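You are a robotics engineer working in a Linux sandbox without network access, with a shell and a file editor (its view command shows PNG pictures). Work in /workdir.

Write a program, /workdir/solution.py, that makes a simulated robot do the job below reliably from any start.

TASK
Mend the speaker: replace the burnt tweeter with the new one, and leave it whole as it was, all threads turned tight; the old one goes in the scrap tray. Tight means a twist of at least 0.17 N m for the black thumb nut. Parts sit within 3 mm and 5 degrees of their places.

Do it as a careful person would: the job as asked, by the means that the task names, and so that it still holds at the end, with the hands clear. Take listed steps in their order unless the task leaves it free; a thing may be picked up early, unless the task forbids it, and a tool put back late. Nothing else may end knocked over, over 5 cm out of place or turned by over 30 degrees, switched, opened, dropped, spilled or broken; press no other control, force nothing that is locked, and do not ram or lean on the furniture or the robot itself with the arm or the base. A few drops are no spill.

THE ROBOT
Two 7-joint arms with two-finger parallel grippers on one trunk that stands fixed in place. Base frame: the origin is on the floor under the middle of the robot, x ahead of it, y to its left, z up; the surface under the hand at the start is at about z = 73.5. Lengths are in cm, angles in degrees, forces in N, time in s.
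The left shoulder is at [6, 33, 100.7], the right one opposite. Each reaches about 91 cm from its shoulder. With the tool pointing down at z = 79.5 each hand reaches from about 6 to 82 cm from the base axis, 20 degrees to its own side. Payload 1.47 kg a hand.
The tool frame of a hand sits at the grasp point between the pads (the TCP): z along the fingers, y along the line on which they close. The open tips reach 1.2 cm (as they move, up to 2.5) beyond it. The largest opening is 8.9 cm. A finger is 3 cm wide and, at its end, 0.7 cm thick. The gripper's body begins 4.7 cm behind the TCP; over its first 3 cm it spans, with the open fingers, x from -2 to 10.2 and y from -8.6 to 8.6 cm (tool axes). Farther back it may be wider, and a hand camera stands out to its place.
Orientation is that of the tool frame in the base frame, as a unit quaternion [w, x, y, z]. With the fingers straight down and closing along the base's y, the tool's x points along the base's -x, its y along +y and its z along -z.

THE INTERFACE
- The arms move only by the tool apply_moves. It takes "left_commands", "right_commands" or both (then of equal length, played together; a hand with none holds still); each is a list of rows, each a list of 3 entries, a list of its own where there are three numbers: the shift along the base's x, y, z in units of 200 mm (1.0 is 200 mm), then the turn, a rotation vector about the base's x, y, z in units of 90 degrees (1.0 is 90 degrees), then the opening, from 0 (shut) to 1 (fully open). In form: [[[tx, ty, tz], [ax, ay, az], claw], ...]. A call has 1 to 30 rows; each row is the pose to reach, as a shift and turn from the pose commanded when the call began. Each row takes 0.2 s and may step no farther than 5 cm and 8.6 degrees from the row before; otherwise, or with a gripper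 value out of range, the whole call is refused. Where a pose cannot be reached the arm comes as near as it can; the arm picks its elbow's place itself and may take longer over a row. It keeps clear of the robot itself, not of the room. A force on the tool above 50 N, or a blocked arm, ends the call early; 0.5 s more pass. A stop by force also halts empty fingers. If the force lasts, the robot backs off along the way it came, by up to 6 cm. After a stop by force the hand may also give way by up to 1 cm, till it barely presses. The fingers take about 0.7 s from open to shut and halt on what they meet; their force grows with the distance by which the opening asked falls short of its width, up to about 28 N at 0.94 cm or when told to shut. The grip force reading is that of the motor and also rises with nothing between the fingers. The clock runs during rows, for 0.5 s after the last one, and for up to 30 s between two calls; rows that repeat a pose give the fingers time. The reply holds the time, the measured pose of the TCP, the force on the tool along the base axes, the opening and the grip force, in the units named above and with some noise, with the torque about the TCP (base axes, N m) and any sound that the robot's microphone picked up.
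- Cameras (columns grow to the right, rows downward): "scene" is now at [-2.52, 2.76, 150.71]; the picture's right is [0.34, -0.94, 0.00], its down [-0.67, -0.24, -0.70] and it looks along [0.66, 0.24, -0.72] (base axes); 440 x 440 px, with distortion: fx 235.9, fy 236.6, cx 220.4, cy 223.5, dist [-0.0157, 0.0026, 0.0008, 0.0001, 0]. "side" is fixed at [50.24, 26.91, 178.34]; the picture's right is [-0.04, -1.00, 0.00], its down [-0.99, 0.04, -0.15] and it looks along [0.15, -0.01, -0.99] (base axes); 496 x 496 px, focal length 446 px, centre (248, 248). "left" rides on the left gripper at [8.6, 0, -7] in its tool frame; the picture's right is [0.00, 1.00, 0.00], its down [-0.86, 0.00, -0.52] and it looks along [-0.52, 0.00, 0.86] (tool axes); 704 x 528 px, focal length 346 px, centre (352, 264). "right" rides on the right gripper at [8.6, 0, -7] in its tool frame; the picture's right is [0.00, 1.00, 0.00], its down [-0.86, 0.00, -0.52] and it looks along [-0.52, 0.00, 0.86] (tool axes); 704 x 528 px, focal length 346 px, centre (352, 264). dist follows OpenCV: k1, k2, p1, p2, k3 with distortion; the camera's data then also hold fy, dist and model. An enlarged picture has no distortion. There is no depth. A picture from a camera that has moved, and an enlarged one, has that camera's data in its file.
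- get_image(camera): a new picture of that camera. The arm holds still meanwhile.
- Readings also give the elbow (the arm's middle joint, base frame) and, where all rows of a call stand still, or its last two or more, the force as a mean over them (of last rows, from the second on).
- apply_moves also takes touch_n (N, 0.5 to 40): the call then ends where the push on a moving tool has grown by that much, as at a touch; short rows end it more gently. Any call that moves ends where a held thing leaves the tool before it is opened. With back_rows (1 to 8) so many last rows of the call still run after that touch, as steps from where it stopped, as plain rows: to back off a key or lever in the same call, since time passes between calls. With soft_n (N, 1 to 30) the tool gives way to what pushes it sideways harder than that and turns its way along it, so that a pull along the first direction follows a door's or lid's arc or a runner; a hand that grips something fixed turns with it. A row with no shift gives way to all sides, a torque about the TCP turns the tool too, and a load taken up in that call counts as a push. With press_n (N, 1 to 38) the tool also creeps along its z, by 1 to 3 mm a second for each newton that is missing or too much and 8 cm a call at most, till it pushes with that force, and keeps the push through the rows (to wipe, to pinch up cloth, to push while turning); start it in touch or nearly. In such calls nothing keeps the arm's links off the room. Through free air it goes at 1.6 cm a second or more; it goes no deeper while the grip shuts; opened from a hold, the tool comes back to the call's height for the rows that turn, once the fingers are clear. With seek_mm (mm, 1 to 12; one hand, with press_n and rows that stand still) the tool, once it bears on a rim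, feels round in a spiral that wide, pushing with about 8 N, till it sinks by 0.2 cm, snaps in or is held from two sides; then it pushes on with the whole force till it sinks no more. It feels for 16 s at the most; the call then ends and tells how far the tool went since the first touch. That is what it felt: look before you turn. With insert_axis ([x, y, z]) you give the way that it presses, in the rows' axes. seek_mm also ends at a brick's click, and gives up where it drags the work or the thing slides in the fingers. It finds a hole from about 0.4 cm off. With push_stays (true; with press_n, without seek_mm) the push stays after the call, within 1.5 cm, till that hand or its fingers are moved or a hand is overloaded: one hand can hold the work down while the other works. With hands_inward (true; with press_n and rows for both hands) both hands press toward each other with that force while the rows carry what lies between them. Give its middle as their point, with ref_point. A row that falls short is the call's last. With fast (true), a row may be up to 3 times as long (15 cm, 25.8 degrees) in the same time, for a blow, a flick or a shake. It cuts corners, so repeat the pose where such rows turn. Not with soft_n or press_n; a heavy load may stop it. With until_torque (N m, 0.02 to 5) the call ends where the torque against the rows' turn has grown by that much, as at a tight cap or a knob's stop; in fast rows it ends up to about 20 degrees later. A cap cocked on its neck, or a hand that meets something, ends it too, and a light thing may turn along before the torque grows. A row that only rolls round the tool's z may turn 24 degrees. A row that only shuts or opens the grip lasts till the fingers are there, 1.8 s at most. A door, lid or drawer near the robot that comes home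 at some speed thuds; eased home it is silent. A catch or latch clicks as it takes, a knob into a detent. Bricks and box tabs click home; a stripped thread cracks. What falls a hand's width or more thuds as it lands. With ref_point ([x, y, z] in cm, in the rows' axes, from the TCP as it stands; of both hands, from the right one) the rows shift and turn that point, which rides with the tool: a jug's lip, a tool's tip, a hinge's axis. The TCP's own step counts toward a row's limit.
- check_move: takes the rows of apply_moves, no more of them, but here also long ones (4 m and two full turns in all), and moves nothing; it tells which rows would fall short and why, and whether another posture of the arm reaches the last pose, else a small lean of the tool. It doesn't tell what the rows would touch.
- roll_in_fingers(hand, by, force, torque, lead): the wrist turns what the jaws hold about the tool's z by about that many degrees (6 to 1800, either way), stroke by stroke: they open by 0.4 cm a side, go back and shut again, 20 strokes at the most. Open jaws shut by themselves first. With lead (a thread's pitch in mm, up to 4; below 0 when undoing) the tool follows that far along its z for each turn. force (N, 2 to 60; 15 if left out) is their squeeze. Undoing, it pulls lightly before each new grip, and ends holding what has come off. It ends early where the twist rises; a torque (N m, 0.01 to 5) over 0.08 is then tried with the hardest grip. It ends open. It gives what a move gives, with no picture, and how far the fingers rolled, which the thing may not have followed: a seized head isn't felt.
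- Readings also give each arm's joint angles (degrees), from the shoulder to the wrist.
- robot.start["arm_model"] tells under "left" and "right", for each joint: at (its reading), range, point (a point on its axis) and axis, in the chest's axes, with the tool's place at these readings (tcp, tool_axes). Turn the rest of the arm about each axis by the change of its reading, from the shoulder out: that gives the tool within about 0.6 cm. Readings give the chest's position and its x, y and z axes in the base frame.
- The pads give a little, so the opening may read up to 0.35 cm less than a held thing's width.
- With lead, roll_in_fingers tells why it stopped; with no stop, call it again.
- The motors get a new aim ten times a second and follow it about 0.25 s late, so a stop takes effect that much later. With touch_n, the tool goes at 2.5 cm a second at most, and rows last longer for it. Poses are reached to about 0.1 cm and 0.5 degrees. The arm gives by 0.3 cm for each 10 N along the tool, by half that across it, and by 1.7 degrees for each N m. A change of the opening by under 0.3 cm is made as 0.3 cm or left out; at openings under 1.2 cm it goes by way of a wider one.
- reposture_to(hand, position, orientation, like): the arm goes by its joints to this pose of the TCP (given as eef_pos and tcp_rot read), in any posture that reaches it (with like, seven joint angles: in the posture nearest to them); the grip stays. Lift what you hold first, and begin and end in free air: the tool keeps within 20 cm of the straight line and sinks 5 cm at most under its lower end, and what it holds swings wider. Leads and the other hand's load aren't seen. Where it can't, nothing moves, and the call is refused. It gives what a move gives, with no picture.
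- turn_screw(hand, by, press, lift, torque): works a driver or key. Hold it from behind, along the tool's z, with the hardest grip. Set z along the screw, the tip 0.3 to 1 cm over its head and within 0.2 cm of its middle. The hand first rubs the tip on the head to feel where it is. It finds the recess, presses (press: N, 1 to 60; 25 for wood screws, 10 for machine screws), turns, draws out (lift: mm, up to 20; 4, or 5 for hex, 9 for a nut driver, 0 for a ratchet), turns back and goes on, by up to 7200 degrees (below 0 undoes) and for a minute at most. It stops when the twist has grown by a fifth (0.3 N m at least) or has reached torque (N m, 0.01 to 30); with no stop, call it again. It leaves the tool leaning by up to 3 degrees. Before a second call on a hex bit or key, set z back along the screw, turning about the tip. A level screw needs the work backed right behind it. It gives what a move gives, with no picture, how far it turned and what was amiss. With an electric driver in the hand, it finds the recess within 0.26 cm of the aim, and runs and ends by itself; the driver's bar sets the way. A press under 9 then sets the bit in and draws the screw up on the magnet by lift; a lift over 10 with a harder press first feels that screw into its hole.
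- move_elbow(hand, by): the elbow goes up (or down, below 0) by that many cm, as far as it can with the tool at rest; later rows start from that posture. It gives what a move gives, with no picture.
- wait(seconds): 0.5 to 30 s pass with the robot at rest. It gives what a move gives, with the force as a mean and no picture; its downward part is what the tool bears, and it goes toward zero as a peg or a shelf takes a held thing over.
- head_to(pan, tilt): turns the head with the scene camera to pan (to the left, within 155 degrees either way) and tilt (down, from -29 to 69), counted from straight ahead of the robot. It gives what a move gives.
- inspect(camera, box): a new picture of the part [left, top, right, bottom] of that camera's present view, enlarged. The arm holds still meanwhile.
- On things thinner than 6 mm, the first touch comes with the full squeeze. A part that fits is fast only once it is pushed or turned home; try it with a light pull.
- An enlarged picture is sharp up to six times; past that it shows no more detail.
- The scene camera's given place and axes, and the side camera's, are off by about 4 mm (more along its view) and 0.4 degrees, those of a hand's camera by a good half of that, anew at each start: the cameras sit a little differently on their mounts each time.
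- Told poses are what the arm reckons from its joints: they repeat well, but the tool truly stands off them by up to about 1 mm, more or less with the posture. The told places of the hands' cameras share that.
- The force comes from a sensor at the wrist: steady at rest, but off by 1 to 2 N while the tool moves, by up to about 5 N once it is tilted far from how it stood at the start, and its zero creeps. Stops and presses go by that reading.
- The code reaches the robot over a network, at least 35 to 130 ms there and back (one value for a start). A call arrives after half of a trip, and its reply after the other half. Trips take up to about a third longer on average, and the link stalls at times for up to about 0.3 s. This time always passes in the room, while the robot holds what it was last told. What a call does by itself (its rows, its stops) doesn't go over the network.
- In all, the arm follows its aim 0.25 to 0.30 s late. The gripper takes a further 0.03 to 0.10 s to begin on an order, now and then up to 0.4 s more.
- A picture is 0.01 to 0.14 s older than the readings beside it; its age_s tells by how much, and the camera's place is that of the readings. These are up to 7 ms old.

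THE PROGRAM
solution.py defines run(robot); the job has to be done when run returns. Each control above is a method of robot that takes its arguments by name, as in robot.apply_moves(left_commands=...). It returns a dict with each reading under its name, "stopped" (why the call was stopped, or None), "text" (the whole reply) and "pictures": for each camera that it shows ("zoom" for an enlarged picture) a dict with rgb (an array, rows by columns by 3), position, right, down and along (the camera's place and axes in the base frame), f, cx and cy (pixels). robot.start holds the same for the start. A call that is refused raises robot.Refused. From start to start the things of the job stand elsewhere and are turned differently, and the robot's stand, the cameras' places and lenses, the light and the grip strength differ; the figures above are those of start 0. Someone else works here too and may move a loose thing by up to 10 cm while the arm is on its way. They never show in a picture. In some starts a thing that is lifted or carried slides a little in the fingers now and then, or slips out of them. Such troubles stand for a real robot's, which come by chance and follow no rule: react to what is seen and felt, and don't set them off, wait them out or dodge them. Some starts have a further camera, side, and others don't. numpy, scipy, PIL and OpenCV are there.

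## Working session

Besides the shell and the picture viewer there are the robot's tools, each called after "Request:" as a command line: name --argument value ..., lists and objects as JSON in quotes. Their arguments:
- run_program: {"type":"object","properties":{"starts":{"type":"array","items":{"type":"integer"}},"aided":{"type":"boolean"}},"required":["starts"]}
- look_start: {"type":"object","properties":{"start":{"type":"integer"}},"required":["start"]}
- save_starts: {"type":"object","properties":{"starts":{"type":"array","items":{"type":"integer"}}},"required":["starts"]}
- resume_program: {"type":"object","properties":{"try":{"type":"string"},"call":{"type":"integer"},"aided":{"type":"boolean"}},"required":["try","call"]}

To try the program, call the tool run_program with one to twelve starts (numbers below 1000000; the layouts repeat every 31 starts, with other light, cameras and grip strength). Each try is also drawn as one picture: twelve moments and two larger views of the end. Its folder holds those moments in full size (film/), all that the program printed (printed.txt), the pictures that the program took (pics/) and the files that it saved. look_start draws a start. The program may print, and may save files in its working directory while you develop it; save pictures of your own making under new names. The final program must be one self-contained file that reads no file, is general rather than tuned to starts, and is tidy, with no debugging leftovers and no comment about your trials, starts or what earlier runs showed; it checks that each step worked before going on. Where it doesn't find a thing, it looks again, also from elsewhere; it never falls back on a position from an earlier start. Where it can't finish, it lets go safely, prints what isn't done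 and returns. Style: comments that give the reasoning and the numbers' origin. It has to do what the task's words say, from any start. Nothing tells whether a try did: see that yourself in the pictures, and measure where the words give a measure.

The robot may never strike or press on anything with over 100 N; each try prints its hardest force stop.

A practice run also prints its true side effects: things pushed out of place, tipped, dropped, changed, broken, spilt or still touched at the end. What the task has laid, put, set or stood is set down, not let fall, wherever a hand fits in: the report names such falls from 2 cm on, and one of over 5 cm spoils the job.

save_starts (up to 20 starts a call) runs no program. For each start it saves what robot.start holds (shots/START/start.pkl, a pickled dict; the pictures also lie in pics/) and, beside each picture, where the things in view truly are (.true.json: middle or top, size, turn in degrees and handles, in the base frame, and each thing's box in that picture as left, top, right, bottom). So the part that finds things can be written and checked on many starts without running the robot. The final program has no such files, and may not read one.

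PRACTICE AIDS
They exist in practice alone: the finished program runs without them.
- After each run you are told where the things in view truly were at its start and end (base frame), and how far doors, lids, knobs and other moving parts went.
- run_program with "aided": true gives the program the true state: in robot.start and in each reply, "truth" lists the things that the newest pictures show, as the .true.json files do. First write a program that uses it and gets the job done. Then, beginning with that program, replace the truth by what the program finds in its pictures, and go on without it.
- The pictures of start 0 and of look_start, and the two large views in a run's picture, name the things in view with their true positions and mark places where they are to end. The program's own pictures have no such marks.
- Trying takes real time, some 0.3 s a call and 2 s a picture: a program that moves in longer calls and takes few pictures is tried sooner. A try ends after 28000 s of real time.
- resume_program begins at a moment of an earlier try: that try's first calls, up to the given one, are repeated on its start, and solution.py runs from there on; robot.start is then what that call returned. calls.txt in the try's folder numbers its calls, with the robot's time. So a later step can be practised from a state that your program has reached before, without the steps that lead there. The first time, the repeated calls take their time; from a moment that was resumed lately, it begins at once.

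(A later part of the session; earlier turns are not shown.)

View /workdir/pics/a.png

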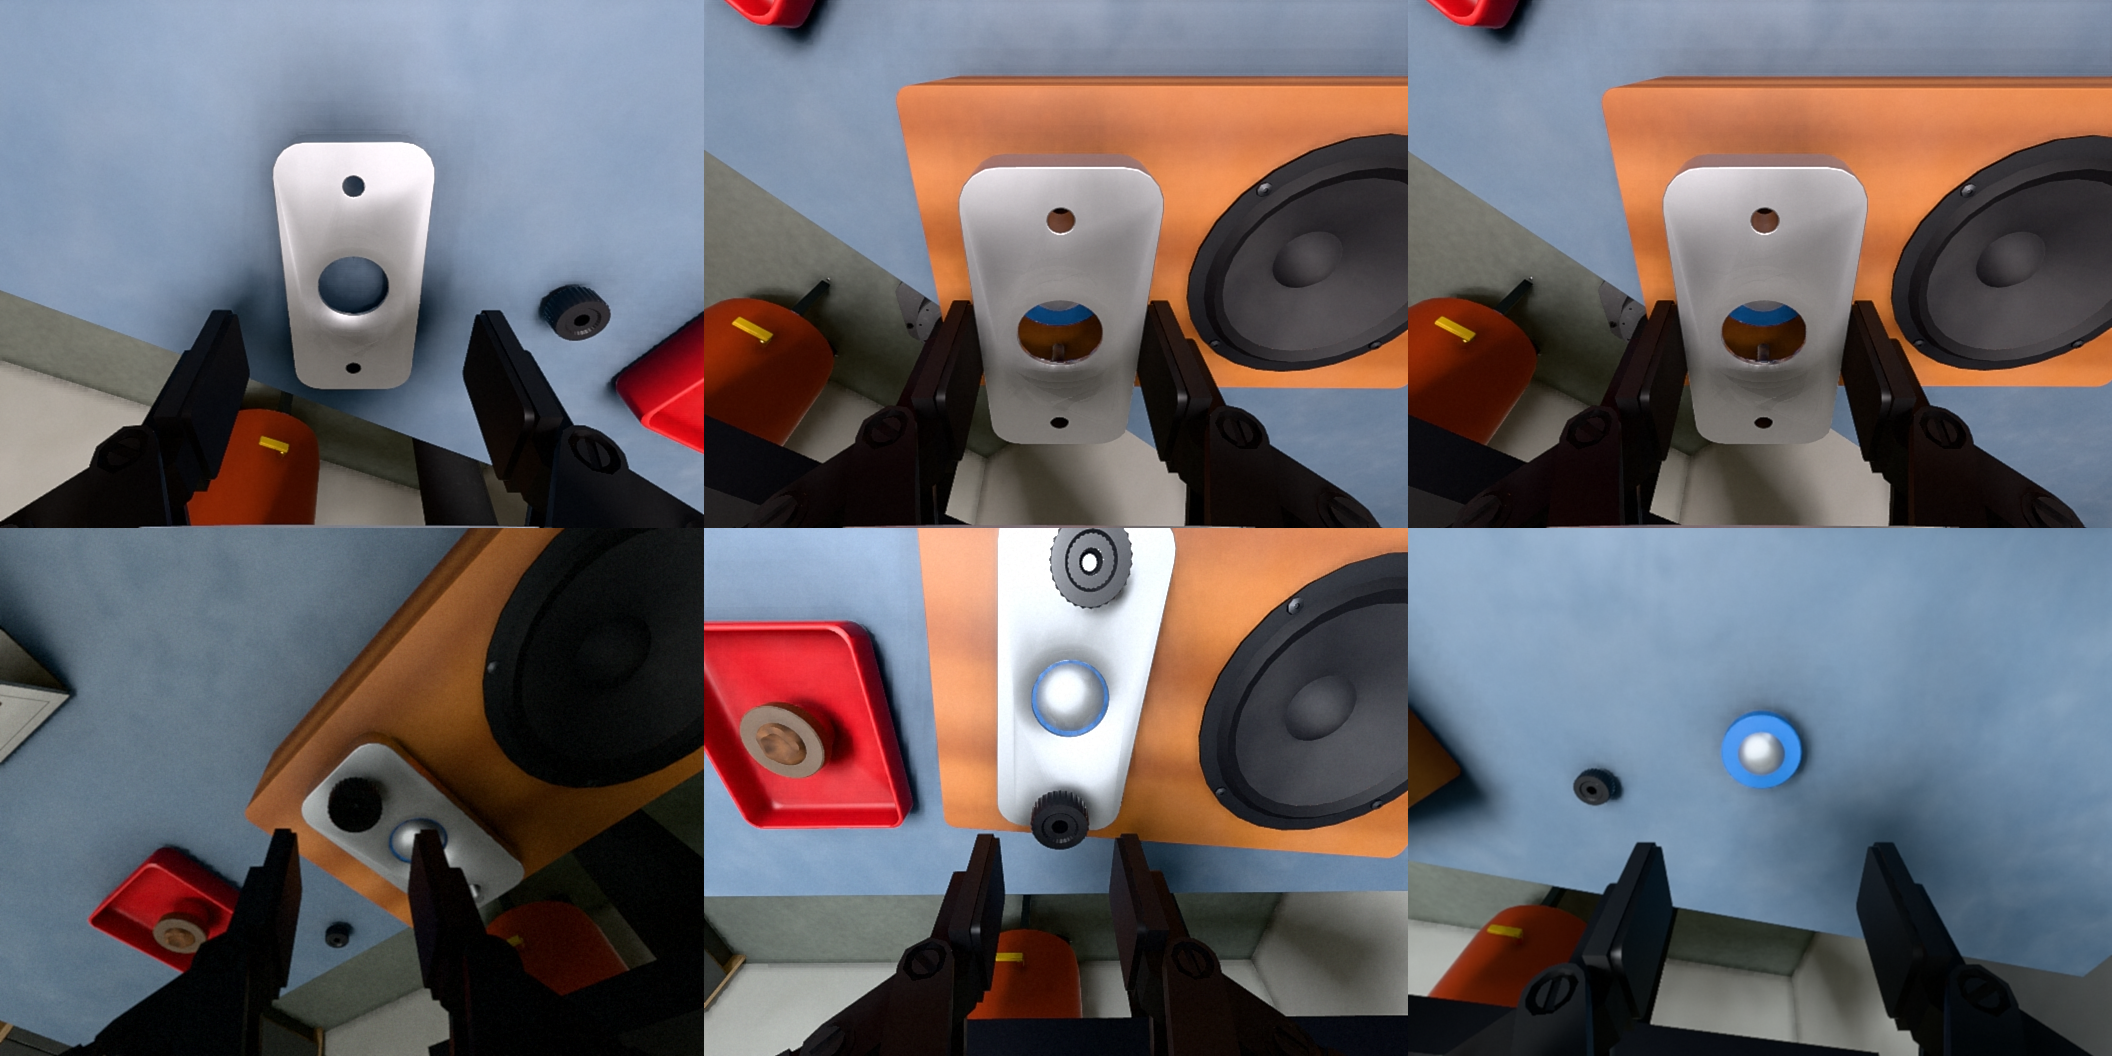

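```bash
cd /workdir && for r in runs/013_start{2,8,11,19,22,30}; do echo == $r; grep "held \[" $r/log.txt | cut -c1-70 | head -14; grep "cal \[" $r/log.txt; for t in "nut" "face plate" "burnt" "new tw" "scrap"; do echo -n "$t: "; grep "see .*$t.* \(1.5\|2.5\|4\) " $r/log.txt | sed 's/TRUE.*//; s/.*\(True\|False\).*\[\([0-9.]*\)[],].*$/\2/' | head -22 | tr '\n' ' '; echo; done; done; grep -ih "sound\|crack\|thud\|click" runs/013*/log.txt | cut -c1-250 | head
```

```text
== runs/013_start2
    held [ 0.03 -0.01  2.65] [-0.01  0.   -1.  ] [0.91, 0.91, 0.28]
    held [-0.03  0.01  2.69] [-0.    0.01 -1.  ] [0.91, 0.91, 0.34]
    held [-0.01 -0.    2.43] [ 0.01 -0.   -1.  ] [0.9, 0.91, 0.45]
    held [-0.03 -0.02  2.62] [ 0.01 -0.   -1.  ] [0.88, 0.89, 0.39]
    held [-0.03 -0.02  2.55] [ 0.01  0.   -1.  ] [0.95, 0.95, 0.42]
    held [-0.02  0.    2.5 ] [ 0.18 -0.   -0.98] [0.91, 0.91, 0.33]
    held [0.02 0.01 2.71] [-0.01  0.   -1.  ] [0.94, 0.94, 0.32]
    held [-0.08 -0.    2.76] [-0.   -0.01 -1.  ] [0.91, 0.91, 0.32]
    cal [-0.12  0.23 -0.12] [-0.04  0.15 -0.23] [69.51 28.45 81.04] 27.648457421967375 0.22616433869626124
nut: 0.9 0.9 0.93 0.91 0.88 0.32 0.92 0.23 0.93 0.91 0.91 0.81 0.87 0.93 0.86 
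face plate: 0.93 0.94 1.0 1.0 0.26 0.45 1.0 0.98 0.97 
burnt: 0.93 0.93 0.94 
new tw: 0.93 0.95 0.99 
scrap: 0.87 0.68 0.74 0.85 0.62 
== runs/013_start8
    held [-0.08  0.04  2.8 ] [ 0.    0.01 -1.  ] [0.85, 0.86, 0.29]
    held [-0.04  0.05  2.74] [-0. -0. -1.] [0.85, 0.86, 0.29]
    held [-0.02  0.03  2.42] [ 0.01  0.   -1.  ] [0.89, 0.89, 0.32]
    held [-0.05  0.02  2.63] [ 0.01 -0.   -1.  ] [0.83, 0.83, 0.38]
    held [-0.24  0.38  2.94] [ 0.03 -0.   -1.  ] [0.47, 0.85, 0.28]
    held [-0.11  0.    2.62] [ 0.01 -0.   -1.  ] [0.8, 0.81, 0.32]
    held [-0.11  0.01  2.63] [ 0.01 -0.   -1.  ] [0.79, 0.79, 0.33]
    held [-0.13  0.03  2.62] [ 0.01 -0.   -1.  ] [0.79, 0.78, 0.29]
    held [-0.11  0.02  2.66] [ 0.02  0.   -1.  ] [0.82, 0.82, 0.3]
    held [0.04 0.03 2.56] [-0. -0. -1.] [0.95, 0.95, 0.36]
    held [-0.08  0.05  2.63] [ 0. -0. -1.] [0.88, 0.87, 0.28]
    held [-0.06  0.01  2.75] [-0.   -0.01 -1.  ] [0.9, 0.9, 0.2]
    cal [ 0.14 -0.3  -0.07] [-0.06 -0.03  0.17] [75.69 18.92 81.01] -54.34796799777802 0.25249211589160686
nut: 0.96 0.71 0.91 0.97 0.83 0.85 0.92 0.96 0.74 0.76 0.91 0.92 0.82 
face plate: 0.95 0.95 1.0 1.0 0.82 0.96 
burnt: 0.94 0.86 0.97 
new tw: 0.97 0.63 0.74 0.77 0.97 0.98 
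scrap: 0.32 0.9 0.97 0.83 
== runs/013_start11
    held [0.04 0.03 2.82] [ 0.  0. -1.] [0.87, 0.87, 0.24]
    held [0.04 0.01 2.76] [-0.  0. -1.] [0.9, 0.9, 0.28]
    held [-0.03  0.02  2.35] [ 0.01  0.01 -1.  ] [0.89, 0.89, 0.36]
    held [-0.02  0.01  2.64] [ 0.01 -0.01 -1.  ] [0.89, 0.89, 0.3]
    held [-0.38 -0.03  2.54] [ 0.51 -0.03 -0.86] [0.92, 0.92, 0.27]
    held [0.05 0.06 2.54] [ 0.01  0.   -1.  ] [0.91, 0.92, 0.34]
    held [0.   0.02 2.43] [ 0. -0. -1.] [0.16, 0.25, 0.23, 0.17, 0.25,
    held [0.   0.02 2.43] [ 0. -0. -1.] [0.26, 0.25, 0.21, 0.2, 0.23, 
    held [0.   0.02 2.43] [ 0. -0. -1.] [0.24, 0.23, 0.28, 0.19, 0.25,
    held [0.   0.02 2.43] [ 0. -0. -1.] [0.17, 0.18, 0.18, 0.2, 0.23, 
    held [0.   0.02 2.43] [ 0. -0. -1.] [0.16, 0.23, 0.25, 0.19, 0.22,
    held [0.   0.02 2.43] [ 0. -0. -1.] [0.16, 0.23, 0.23, 0.23, 0.22,
    cal [-0.07  0.19 -0.02] [-0.11 -0.32  0.01] [66.96 23.36 80.97] 43.92416094143611 0.26646027934927463
nut: 0.9 0.91 0.95 0.89 0.89 0.92 0.9 0.0 
face plate: 0.96 0.91 0.98 1.0 0.97 
burnt: 0.92 0.92 0.96 
new tw: 0.94 0.95 0.97 0.83 0.82 0.99 
scrap: 0.94 0.7 0.98 0.97 
== runs/013_start19
    held [-0.11  0.02  2.8 ] [ 0.01 -0.   -1.  ] [0.86, 0.86, 0.33]
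    held [-0.12 -0.01  2.81] [-0.  0. -1.] [0.89, 0.89, 0.31]
    held [-0.07 -0.    2.46] [ 0.    0.01 -1.  ] [0.87, 0.87, 0.32]
    held [-0.1   0.    2.55] [ 0.01 -0.   -1.  ] [0.82, 0.81, 0.36]
    held [-0.15  0.02  2.61] [ 0.2   0.   -0.98] [0.95, 0.95, 0.23]
    held [-0.    0.02  2.54] [ 0.02  0.   -1.  ] [0.87, 0.87, 0.36]
    held [-0.01  0.02  2.38] [ 0.01 -0.01 -1.  ] [0.91, 0.92, 0.38]
    held [-0.06  0.02  2.75] [-0.    0.01 -1.  ] [0.89, 0.89, 0.33]
    cal [-0.17  0.07  0.18] [ 0.08  0.14 -0.45] [64.89 15.13 81.01] 5.222862710755052 0.3260138397117048
nut: 0.84 0.85 0.9 0.85 0.76 0.87 0.86 0.86 0.83 0.52 0.6 0.52 0.55 0.51 0.54 
face plate: 0.94 0.92 0.99 0.99 0.9 0.79 
burnt: 0.92 0.85 0.96 
new tw: 0.97 0.95 0.98 0.94 0.89 0.99 
scrap: 0.67 0.89 0.93 0.83 
== runs/013_start22
    held [-0.13  0.02  2.77] [ 0.    0.01 -1.  ] [0.89, 0.89, 0.3]
    held [-0.   -0.01  2.79] [-0.  0. -1.] [0.91, 0.91, 0.27]
    held [-0.03  0.03  2.5 ] [ 0.    0.01 -1.  ] [0.81, 0.82, 0.31]
    held [-0.16  0.03  2.66] [ 0.02 -0.   -1.  ] [0.84, 0.84, 0.33]
    cal [ 0.13 -0.25  0.17] [-0.26  0.2  -0.18] [75.88 21.58 81.01] -61.1922860512477 0.3507547150443124
nut: 0.92 0.75 0.92 0.94 0.83 0.91 0.83 
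face plate: 0.93 0.91 0.91 
burnt: 0.96 0.86 0.97 
new tw: 0.87 0.61 0.52 0.57 0.56 0.59 0.57 0.59 0.59 0.58 0.56 0.61 0.57 0.58 0.54 0.6 0.57 0.57 0.59 0.59 0.56 0.64 
scrap: 0.88 0.94 0.78 
== runs/013_start30
    held [0.04 0.05 2.75] [ 0. -0. -1.] [0.87, 0.87, 0.3]
    held [0.02 0.05 2.82] [-0.  0. -1.] [0.9, 0.9, 0.31]
    held [-0.09  0.03  2.42] [ 0.01  0.   -1.  ] [0.92, 0.92, 0.29]
    held [0.02 0.02 2.53] [ 0.01 -0.   -1.  ] [0.9, 0.9, 0.27]
    held [-0.01  0.03  2.52] [ 0.01 -0.   -1.  ] [0.89, 0.89, 0.31]
    held [0.03 0.02 2.37] [ 0.   -0.01 -1.  ] [0.93, 0.93, 0.29]
    held [-0.01  0.03  2.62] [-0.  0. -1.] [0.91, 0.91, 0.32]
    held [-0.05  0.02  2.73] [ 0.   -0.03 -1.  ] [0.87, 0.87, 0.28]
    cal [-0.07 -0.13 -0.08] [-0.07  0.17  0.14] [76.17 21.57 81.03] -14.140679388807861 0.2594492610511224
nut: 0.91 0.88 0.93 0.94 0.89 0.95 0.93 0.91 0.11 0.89 0.9 0.86 0.89 0.91 0.88 0.59 0.89 0.62 0.9 0.6 0.86 0.63 
face plate: 0.95 0.91 0.98 1.0 0.79 0.96 
burnt: 0.92 0.93 0.96 
new tw: 0.95 0.98 0.98 
scrap: 0.86 0.91 0.97 0.76 
```

```bash
cd /workdir && cat build.sh && cat dev/p0_head.py dev/p1_geom.py dev/p2_parts.py
```

```text
#!/bin/bash
cd /workdir
cat dev/p0_head.py dev/p1_geom.py <(echo; echo) dev/p2_parts.py dev/p3_vision.py dev/p4_arm.py dev/p5_job.py > final.py
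if [ "$1" = final ]; then cp final.py solution.py; else cat final.py dev/tail_log.py $1 > solution.py; fi
python -m py_compile solution.py && wc -l solution.py
"""Mends the speaker: takes off the nuts and the face plate, swaps the tweeters, puts it together."""
import itertools

import cv2
import numpy as np
from scipy.optimize import least_squares
from scipy.spatial.transform import Rotation

# ----------------------------------------------------------------------------------------------
# Poses: 4 x 4 matrices, lengths in cm, angles in degrees
# ----------------------------------------------------------------------------------------------


def pose(position=(0, 0, 0), turn=(0, 0, 0)):
    """A pose from a position and a rotation vector."""
    m = np.eye(4)
    m[:3, :3] = Rotation.from_rotvec(turn, degrees=True).as_matrix()
    m[:3, 3] = position
    return m


def upright(position, yaw=0.0):
    return pose(position, (0, 0, yaw))


def shifted(m, by):
    return pose(by) @ m


def apply(m, points):
    return np.asarray(points, float) @ m[:3, :3].T + m[:3, 3]


def turn_of(m):
    return Rotation.from_matrix(m[:3, :3]).as_rotvec(degrees=True)


def wrap(angle, period=360.0):
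    return (angle + period / 2) % period - period / 2


def heading(vector):
    return float(np.degrees(np.arctan2(vector[1], vector[0])))


def yaw_of(m):
    return heading(m[:3, 0])


def lean_of(m):
    """The angle between a part's own z and the vertical."""
    return float(np.degrees(np.arccos(np.clip(m[2, 2], -1, 1))))


def gap(a, b):
    """The level distance between two points."""
    return float(np.hypot(a[0] - b[0], a[1] - b[1]))


inverse = np.linalg.inv
# ----------------------------------------------------------------------------------------------
# The things on the table. Their sizes were measured on the parts, from several sides.
# ----------------------------------------------------------------------------------------------

TABLE_Z = 73.5
SPEAKER_Z = TABLE_Z + 7.5      # the face that bears the tweeter, the plate and the studs
TRAY_Z = TABLE_Z + 0.4         # the tray's floor
STUD_X, STUD_HEIGHT = 4.5, 2.2  # the studs stand either side of the tweeter's hole
PITCH = 0.1                    # M6 thread
TIGHT = 0.17                   # N m, as the task sets it


def outline(half_x, half_y, corner, z, spacing, centre=(0, 0), foot=False):
    """Points on a level rectangle with round corners: x, y, z, the outward normal, and a flag.

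    foot marks the lower edge of a wall, which shows only where the wall faces the camera.
    """
    rows = []
    for quarter, (sx, sy) in enumerate([(1, 1), (-1, 1), (-1, -1), (1, -1)]):
        hub = np.array([sx * (half_x - corner), sy * (half_y - corner)])
        count = max(2, round(np.pi / 2 * corner / spacing))
        for angle in (quarter + (np.arange(count) + 0.5) / count) * np.pi / 2:
            normal = np.array([np.cos(angle), np.sin(angle)])
            rows.append([*(hub + corner * normal), *normal])
        normal = np.round([-np.sin(quarter * np.pi / 2), np.cos(quarter * np.pi / 2)])
        length = 2 * ((half_y if quarter % 2 else half_x) - corner)
        count = round(length / spacing)
        for way in (np.arange(count) + 0.5) / max(count, 1) * length:
            point = hub + corner * normal + way * np.array([-normal[1], normal[0]])
            rows.append([*point, *normal])
    return np.array([[x + centre[0], y + centre[1], z, nx, ny, 0, foot] for x, y, nx, ny in rows])


def ring(radius, z, spacing, centre=(0, 0), foot=False):
    return outline(radius, radius, radius, z, spacing, centre, foot)


def box_corners(low, high):
    return np.array(list(itertools.product(*zip(low, high))), float)


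class Thing:
    """Something known by its edges and by the boxes (low, high) that it fills in its own frame.

    period is the turn after which it looks the same, 0 for a round thing. tint tests the
    colour at the points swatch, where the shape alone doesn't tell which thing it is.
    """

    def __init__(self, name, edges, boxes, period, swatch=None, tint=None):
        self.name, self.edges, self.boxes = name, np.vstack(edges), np.array(boxes, float)
        self.low, self.high = self.boxes[0]
        self.size = np.hypot(*self.edges[:, :2].T).max()
        self.period, self.swatch, self.tint = period, swatch, tint
        self.at = None  # the pose in which it was last seen or left

    @property
    def place(self):
        return self.at[:3, 3]

    def corners(self, at):
        return apply(at, box_corners(self.low, self.high))

    def distance(self, points):
        """From each point to the nearest box; below 0 inside."""
        p = apply(inverse(self.at), points)[..., None, :]
        out = np.maximum(self.boxes[:, 0] - p, p - self.boxes[:, 1])
        return (np.linalg.norm(np.maximum(out, 0), axis=-1) + np.minimum(out.max(-1), 0)).min(-1)

    def level_distance(self, points):
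        """The same as seen from above, to the first and main box."""
        p = np.array(points, float)
        p[..., 2] = self.place[2]
        p = apply(inverse(self.at), p)[..., :2]
        out = np.maximum(self.low[:2] - p, p - self.high[:2])
        return np.linalg.norm(np.maximum(out, 0), axis=-1) + np.minimum(out.max(-1), 0)

    def covers(self, point):
        return self.at is not None and self.level_distance(point) < 0


class Part(Thing):
    """A thing that gets picked up across its width, with the TCP at grip over its origin.

    grip leaves the finger tips, which reach 2.2 to 2.5 cm beyond the TCP at these widths,
    0.25 cm over the face that the part rests on. claw opens the fingers by 0.7 to 1 cm a side.
    """

    def __init__(self, *description, grip, claw, **colour):
        super().__init__(*description, **colour)
        self.width, self.grip, self.claw = 2 * self.high[1], grip, claw


def make_speaker():
    """The origin is the middle of the tweeter's hole; x runs along the studs."""
    edges = [outline(7.5, 12.5, 0.6, 0, 0.5, (0, -6.8)), ring(6.0, 0.15, 0.5, (0, -11.8))]
    studs = [[(x - 0.3, -0.3, 0), (x + 0.3, 0.3, STUD_HEIGHT)] for x in (-STUD_X, STUD_X)]
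    return Thing("speaker", edges, [[(-7.5, -19.3, -7.5), (7.5, 5.7, 0)], *studs], 360)


def make_tray():
    walls = [[(x - 0.2, -5.5, 0), (x + 0.2, 5.5, 2.5)] for x in (-6.3, 6.3)]
    walls += [[(-6.5, y - 0.2, 0), (6.5, y + 0.2, 2.5)] for y in (-5.3, 5.3)]
    return Thing("scrap tray", [outline(6.35, 5.35, 0.95, 2.45, 0.4)],
                 [[(-6.5, -5.5, 0), (6.5, 5.5, 0.4)], *walls], 180,
                 swatch=ring(4.0, 1.5, 1.0)[:, :3],
                 tint=lambda red, green, blue: red > 1.4 * max(green, blue))


def make_plate():
    edges = [outline(5.99, 2.78, 1.2, 1.4, 0.3), ring(1.5, 1.07, 0.3),
             ring(0.365, 1.39, 0.2, (STUD_X, 0)), ring(0.365, 1.39, 0.2, (-STUD_X, 0))]
    return Part("face plate", edges, [[(-6, -2.8, 0), (6, 2.8, 1.4)]], 180, grip=2.45, claw=0.85)


def make_nut(name):
    edges = [ring(1.13, 1.39, 0.12), ring(0.755, 1.38, 0.12), ring(0.33, 1.28, 0.1)]
    return Part(name, edges, [[(-1.2, -1.2, 0), (1.2, 1.2, 1.4)]], 0, grip=2.75, claw=0.44)


def make_tweeter(name, tint):
    """The origin is under the flange; the magnet hangs 1.8 cm below it."""
    edges = [ring(2.29, 0.88, 0.2), ring(1.345, 1.0, 0.2), ring(2.29, 0.06, 0.3, foot=True)]
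    return Part(name, edges, [[(-2.3, -2.3, -1.8), (2.3, 2.3, 1.4)]], 0, grip=2.55, claw=0.72,
                swatch=ring(1.85, 1.0, 0.5)[:, :3], tint=tint)
```

```bash
cd /workdir && cat dev/p3_vision.py
```

```text
# ----------------------------------------------------------------------------------------------
# Seeing: a part is found by its edges, which keep their place whatever the light and colour cast
# ----------------------------------------------------------------------------------------------


class View:
    """One picture of a hand camera.

    Its told pose is corrected by offset, in the base frame, and by mount, in its own.
    """

    def __init__(self, picture, offset, mount, shrink=1.0):
        self.told = np.eye(4)
        axes = np.column_stack([picture["right"], picture["down"], picture["along"]])
        self.told[:3, :3] = Rotation.from_matrix(axes).as_matrix()
        self.told[:3, 3] = np.subtract(picture["position"], offset)
        self.camera = self.told @ mount
        full = np.asarray(picture["rgb"], np.float32)
        size = np.array(full.shape[1::-1])
        self.rgb = cv2.resize(full, np.round(size / shrink).astype(int),
                              interpolation=cv2.INTER_AREA)
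        scale = self.rgb.shape[1::-1] / size
        self.focal = scale * [picture["f"], picture.get("fy", picture["f"])]
        # The told centre counts from the picture's corner, arrays from the first pixel's middle.
        self.centre = scale * [picture["cx"], picture["cy"]] - 0.5
        self.dist = picture.get("dist")
        # On a root scale an edge between two dark faces counts nearly as one between light ones.
        self.tone = cv2.GaussianBlur(np.sqrt(self.rgb + 12.0), (0, 0), 0.9)
        self.clear = np.ones(self.rgb.shape[:2], np.uint8)

    def project(self, points, camera=None):
        p = apply(inverse(self.camera if camera is None else camera), points)
        q = p[..., :2] / np.maximum(p[..., 2:], 0.5)
        if self.dist is not None:
            k1, k2, p1, p2, k3 = self.dist
            x, y = np.clip(q[..., 0], -2, 2), np.clip(q[..., 1], -2, 2)
            r2 = x * x + y * y
            radial = 1 + r2 * (k1 + r2 * (k2 + r2 * k3))
            q = np.stack([x * radial + 2 * p1 * x * y + p2 * (r2 + 2 * x * x),
                          y * radial + 2 * p2 * x * y + p1 * (r2 + 2 * y * y)], -1)
        return q * self.focal + self.centre

    def hide(self, corners):
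        """Leaves out what a convex body with these corners covers."""
        hull = cv2.convexHull(np.clip(self.project(corners), -9000, 9000).astype(np.int32))
        cv2.fillConvexPoly(self.clear, hull, 0)

    def shows(self, pixels):
        rows, columns = self.clear.shape
        u, v = np.moveaxis(np.round(np.clip(pixels, -9000, 9000)).astype(int), -1, 0)
        inside = (u >= 3) & (u < columns - 3) & (v >= 3) & (v < rows - 3)
        return inside & (self.clear[np.clip(v, 0, rows - 1), np.clip(u, 0, columns - 1)] > 0)

    def sample(self, image, pixels):
        return cv2.remap(image, pixels.astype(np.float32), None, cv2.INTER_LINEAR,
                         borderMode=cv2.BORDER_REPLICATE)

    def colour(self, points):
        """The median colour at those of the points that show, or None."""
        pixels = self.project(points)
        pixels = pixels[self.shows(pixels)]
        return np.median(self.sample(self.rgb, pixels[None])[0], 0) if len(pixels) > 2 else None

    def pixel_size(self, point):
        """How many cm a pixel spans at a point."""
        return max(apply(inverse(self.camera), point)[2], 3.0) / self.focal[0]


def level_grid(low, high, step, z):
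    x, y = np.meshgrid(np.arange(low[0], high[0], step), np.arange(low[1], high[1], step))
    return np.stack([x, y, np.full_like(x, z)], -1)


def edge_field(view, grid):
    """Redraws the view from straight above and gives each cell's edge as a doubled-angle vector.

    Doubling the angle makes dark-to-light and light-to-dark the same edge. The length saturates,
    so that a faint edge all round a part outweighs a strong one along a piece of it.
    """
    pixels = view.project(grid)
    flat = cv2.GaussianBlur(view.sample(view.tone, pixels), (0, 0), 0.8)
    gx, gy = (cv2.Sobel(flat, cv2.CV_32F, dx, 1 - dx) / 8 for dx in (1, 0))
    field = np.stack([(gx * gx - gy * gy).sum(-1), (2 * gx * gy).sum(-1)], -1)
    field /= (gx * gx + gy * gy).sum(-1, keepdims=True) + 0.12 ** 2
    return field * view.shows(pixels)[..., None].astype(np.float32)


def search(view, thing, z, near, radius, yaws=(0.0,), count=3):
    """The best few upright poses of the thing, origin at height z, within radius of near."""
    edges = thing.edges[thing.edges[:, 6] == 0]
    top = np.median(edges[:, 2])
    edges = edges[np.abs(edges[:, 2] - top) < 0.3]
    step = max(view.pixel_size([near[0], near[1], z + top]), thing.size / 55, radius / 400)
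    half = int(thing.size / step) + 2
    near = np.asarray(near[:2], float)
    border = radius + (half + 1) * step
    grid = level_grid(near - border, near + border, step, z + top)
    field = edge_field(view, grid)
    best = best_yaw = None
    for yaw in yaws:
        turned = upright((0, 0, 0), yaw)
        cells = np.round(apply(turned, edges[:, :3])[:, :2] / step).astype(int) + half
        angle = 2 * np.arctan2(*apply(turned, edges[:, 3:6])[:, 1::-1].T)
        pattern = np.zeros((2 * half + 1, 2 * half + 1, 2), np.float32)
        np.add.at(pattern, (cells[:, 1], cells[:, 0]), np.c_[np.cos(angle), np.sin(angle)])
        score = cv2.matchTemplate(field, pattern / len(edges), cv2.TM_CCORR)
        if best is None:
            best, best_yaw = score, np.full(score.shape, float(yaw))
        else:
            best_yaw[score > best] = yaw
            best = np.maximum(best, score)
    found = []
    for _ in range(40):
        _, score, _, (column, row) = cv2.minMaxLoc(best)
        if score < 0.1 or len(found) == count:
            break
        cv2.circle(best, (column, row), max(2, int(0.25 * thing.size / step)), -1.0, -1)
        x, y, _ = grid[row + half, column + half]
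        at = upright((x, y, z), best_yaw[row, column])
        if has_its_colour(view, thing, at):
            found.append(at)
    return found


def has_its_colour(view, thing, at):
    if thing.tint is None:
        return True
    colour = view.colour(apply(at, thing.swatch))
    return colour is not None and thing.tint(*colour)


def match_edges(view, edges, at, span):
    """Looks across each visible model edge, span pixels either way, for the picture's edge.

    Returns the model points, the edge normals in the picture, the matched pixels and a weight
    from 0 (no edge there) to 1.
    """
    points = apply(at, edges[:, :3])
    outward = edges[:, 3:6] @ at[:3, :3].T
    ray = view.camera[:3, 3] - points
    facing = (ray * outward).sum(1) / np.linalg.norm(ray, axis=1)
    pixels = view.project(points)
    keep = view.shows(pixels) & ((edges[:, 6] == 0) | (facing > 0.12))
    edges, points, outward, pixels = edges[keep], points[keep], outward[keep], pixels[keep]
    if not len(edges):
        return np.zeros((0, 3)), pixels, pixels, np.zeros(0)
    along = view.project(points + 0.01 * np.cross(at[:3, 2], outward)) - pixels
    along /= np.linalg.norm(along, axis=1, keepdims=True) + 1e-9
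    across = np.c_[along[:, 1], -along[:, 0]]
    offsets = np.arange(-span - 1, span + 1.01, 0.5)
    line = pixels[:, None] + offsets[None, :, None] * across[:, None]
    profile = sum(view.sample(view.tone, line + k * along[:, None]) for k in (-1, 0, 1)) / 3
    slope = np.linalg.norm(profile[:, 2:] - profile[:, :-2], axis=-1)
    left, middle, right = slope[:, :-2], slope[:, 1:-1], slope[:, 2:]
    offsets = offsets[2:-2]
    strength = middle ** 2 / (middle ** 2 + 0.15 ** 2)
    merit = (middle >= left) & (middle > right)
    merit = merit * strength * middle ** 0.25 * np.exp(-0.5 * (offsets / (0.7 * span)) ** 2)
    pick = (np.arange(len(edges)), merit.argmax(1))
    bend = np.minimum(left[pick] - 2 * middle[pick] + right[pick], -1e-6)
    offset = offsets[pick[1]] + np.clip(0.25 * (left[pick] - right[pick]) / bend, -0.25, 0.25)
    weight = np.where(merit[pick] > 0, strength[pick], 0.0)
    return edges[:, :3], across, pixels + offset[:, None] * across, weight


def misfit(view, matches, at, camera=None):
    points, across, pixels, weight = matches
    return ((view.project(apply(at, points), camera) - pixels) * across).sum(1) * np.sqrt(weight)


# Which of (x, y, z, turn about x, y, z) a fit may change, in the part's own axes.
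SLIDE, SLIDE_AND_TURN = (0, 1), (0, 1, 5)
ANY_BUT_TURN, ANY = (0, 1, 2, 3, 4), (0, 1, 2, 3, 4, 5)


def fit(view, edges, at, free, slack=0.0):
    """Draws the model onto the picture's edges, from which it may lie slack cm off.

    Returns the pose, the share of its visible edge points that lie on an edge, and their number.
    """
    def changed(values):
        full = np.zeros(6)
        full[list(free)] = values
        return at @ pose(full[:3], 10 * full[3:])

    span = np.clip(slack / view.pixel_size(at[:3, 3]), 4, 16)
    for reach in [*np.geomspace(span, 2, 2 if span < 6 else 3), 2.0]:
        matches = match_edges(view, edges, at, reach)
        if matches[3].sum() < 10:
            return at, 0.0, 0.0
        # The small pull toward the start keeps what the edges don't tell from running off.
        result = least_squares(lambda v: np.r_[misfit(view, matches, changed(v)), 0.3 * v],
                               np.zeros(len(free)), loss="cauchy", f_scale=reach / 4, max_nfev=15)
        at = changed(result.x)
    points, across, pixels, weight = match_edges(view, edges, at, 2.0)
    off = ((view.project(apply(at, points)) - pixels) * across).sum(1)
    met = float((weight * (np.abs(off) < 1.0)).sum())
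    # Under 70 points are too few to tell a thing by, so those lacking count as missed.
    return at, met / max(len(weight), 70), met


def calibrate(views, edges, poses):
    """The correction of the camera's told pose that makes the views agree on one still thing.

    poses are that thing's poses as fitted in each view. Taken with the wrist turned to different
    sides, the views show the mounting error as a disagreement. Returns the correction, the
    thing's pose and the median misfit in pixels.
    """
    def unpack(v):
        return pose(v[:3], v[3:6]), upright(first[:3, 3] + v[6:9], yaw_of(first) + v[9])

    def errors(v):
        mount, at = unpack(v)
        fits = [misfit(view, m, at, view.told @ mount) for view, m in zip(views, matches)]
        # The views can't tell a lower camera from a higher thing, so its height is held.
        return np.concatenate([*fits, v * [2, 2, 2, 2, 2, 2, 0, 0, 10, 0]])

    first = upright((*poses[0][:2, 3], SPEAKER_Z), yaw_of(poses[0]))
    values = np.zeros(10)
    for loss in ("soft_l1", "cauchy", "cauchy"):
        matches = [match_edges(view, edges, at, 2.5) for view, at in zip(views, poses)]
        result = least_squares(errors, values, loss=loss, f_scale=0.5)
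        values = result.x
        mount, at = unpack(values)
        poses = [at] * len(views)
        for view in views:
            view.camera = view.told @ mount
    return mount, at, float(np.median(np.abs(result.fun)))


class Table:
    """A map of where the table top was seen to be bare."""

    STEP = 0.5

    def __init__(self):
        self.grid = level_grid((35, -60), (105, 100), self.STEP, TABLE_Z)
        self.bare = np.zeros(self.grid.shape[:2], bool)

    def update(self, view, speaker):
        """Bare is what is even and coloured like most of the ground round the speaker."""
        pixels = view.project(self.grid)
        ray = view.camera[:3, 3] - self.grid
        shown = view.shows(pixels) & (np.hypot(ray[..., 0], ray[..., 1]) < 1.2 * ray[..., 2])
        sample = shown & self.bare
        if sample.sum() < 200:
            sample = shown & (np.abs(speaker.level_distance(self.grid) - 9) < 6)
        if sample.sum() < 200:
            return
        shade = np.log(view.sample(view.tone, pixels))
        steep = np.hypot(*np.gradient(shade, axis=(0, 1))).max(-1)
        shade -= np.median(shade[sample], 0)
        light = shade.mean(-1)
        cast = np.linalg.norm(shade - light[..., None], axis=-1)
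        like = (cast < 0.08) & (np.abs(light) < 0.3) & (steep < 0.06)
        self.bare |= shown & like

    def room(self):
        """For each cell, how far the nearest one is that is not known to be bare."""
        return cv2.distanceTransform(self.bare.astype(np.uint8), cv2.DIST_L2, 5) * self.STEP

    def avoid(self, point):
        self.bare &= np.linalg.norm(self.grid[..., :2] - point[:2], axis=-1) > 2
```

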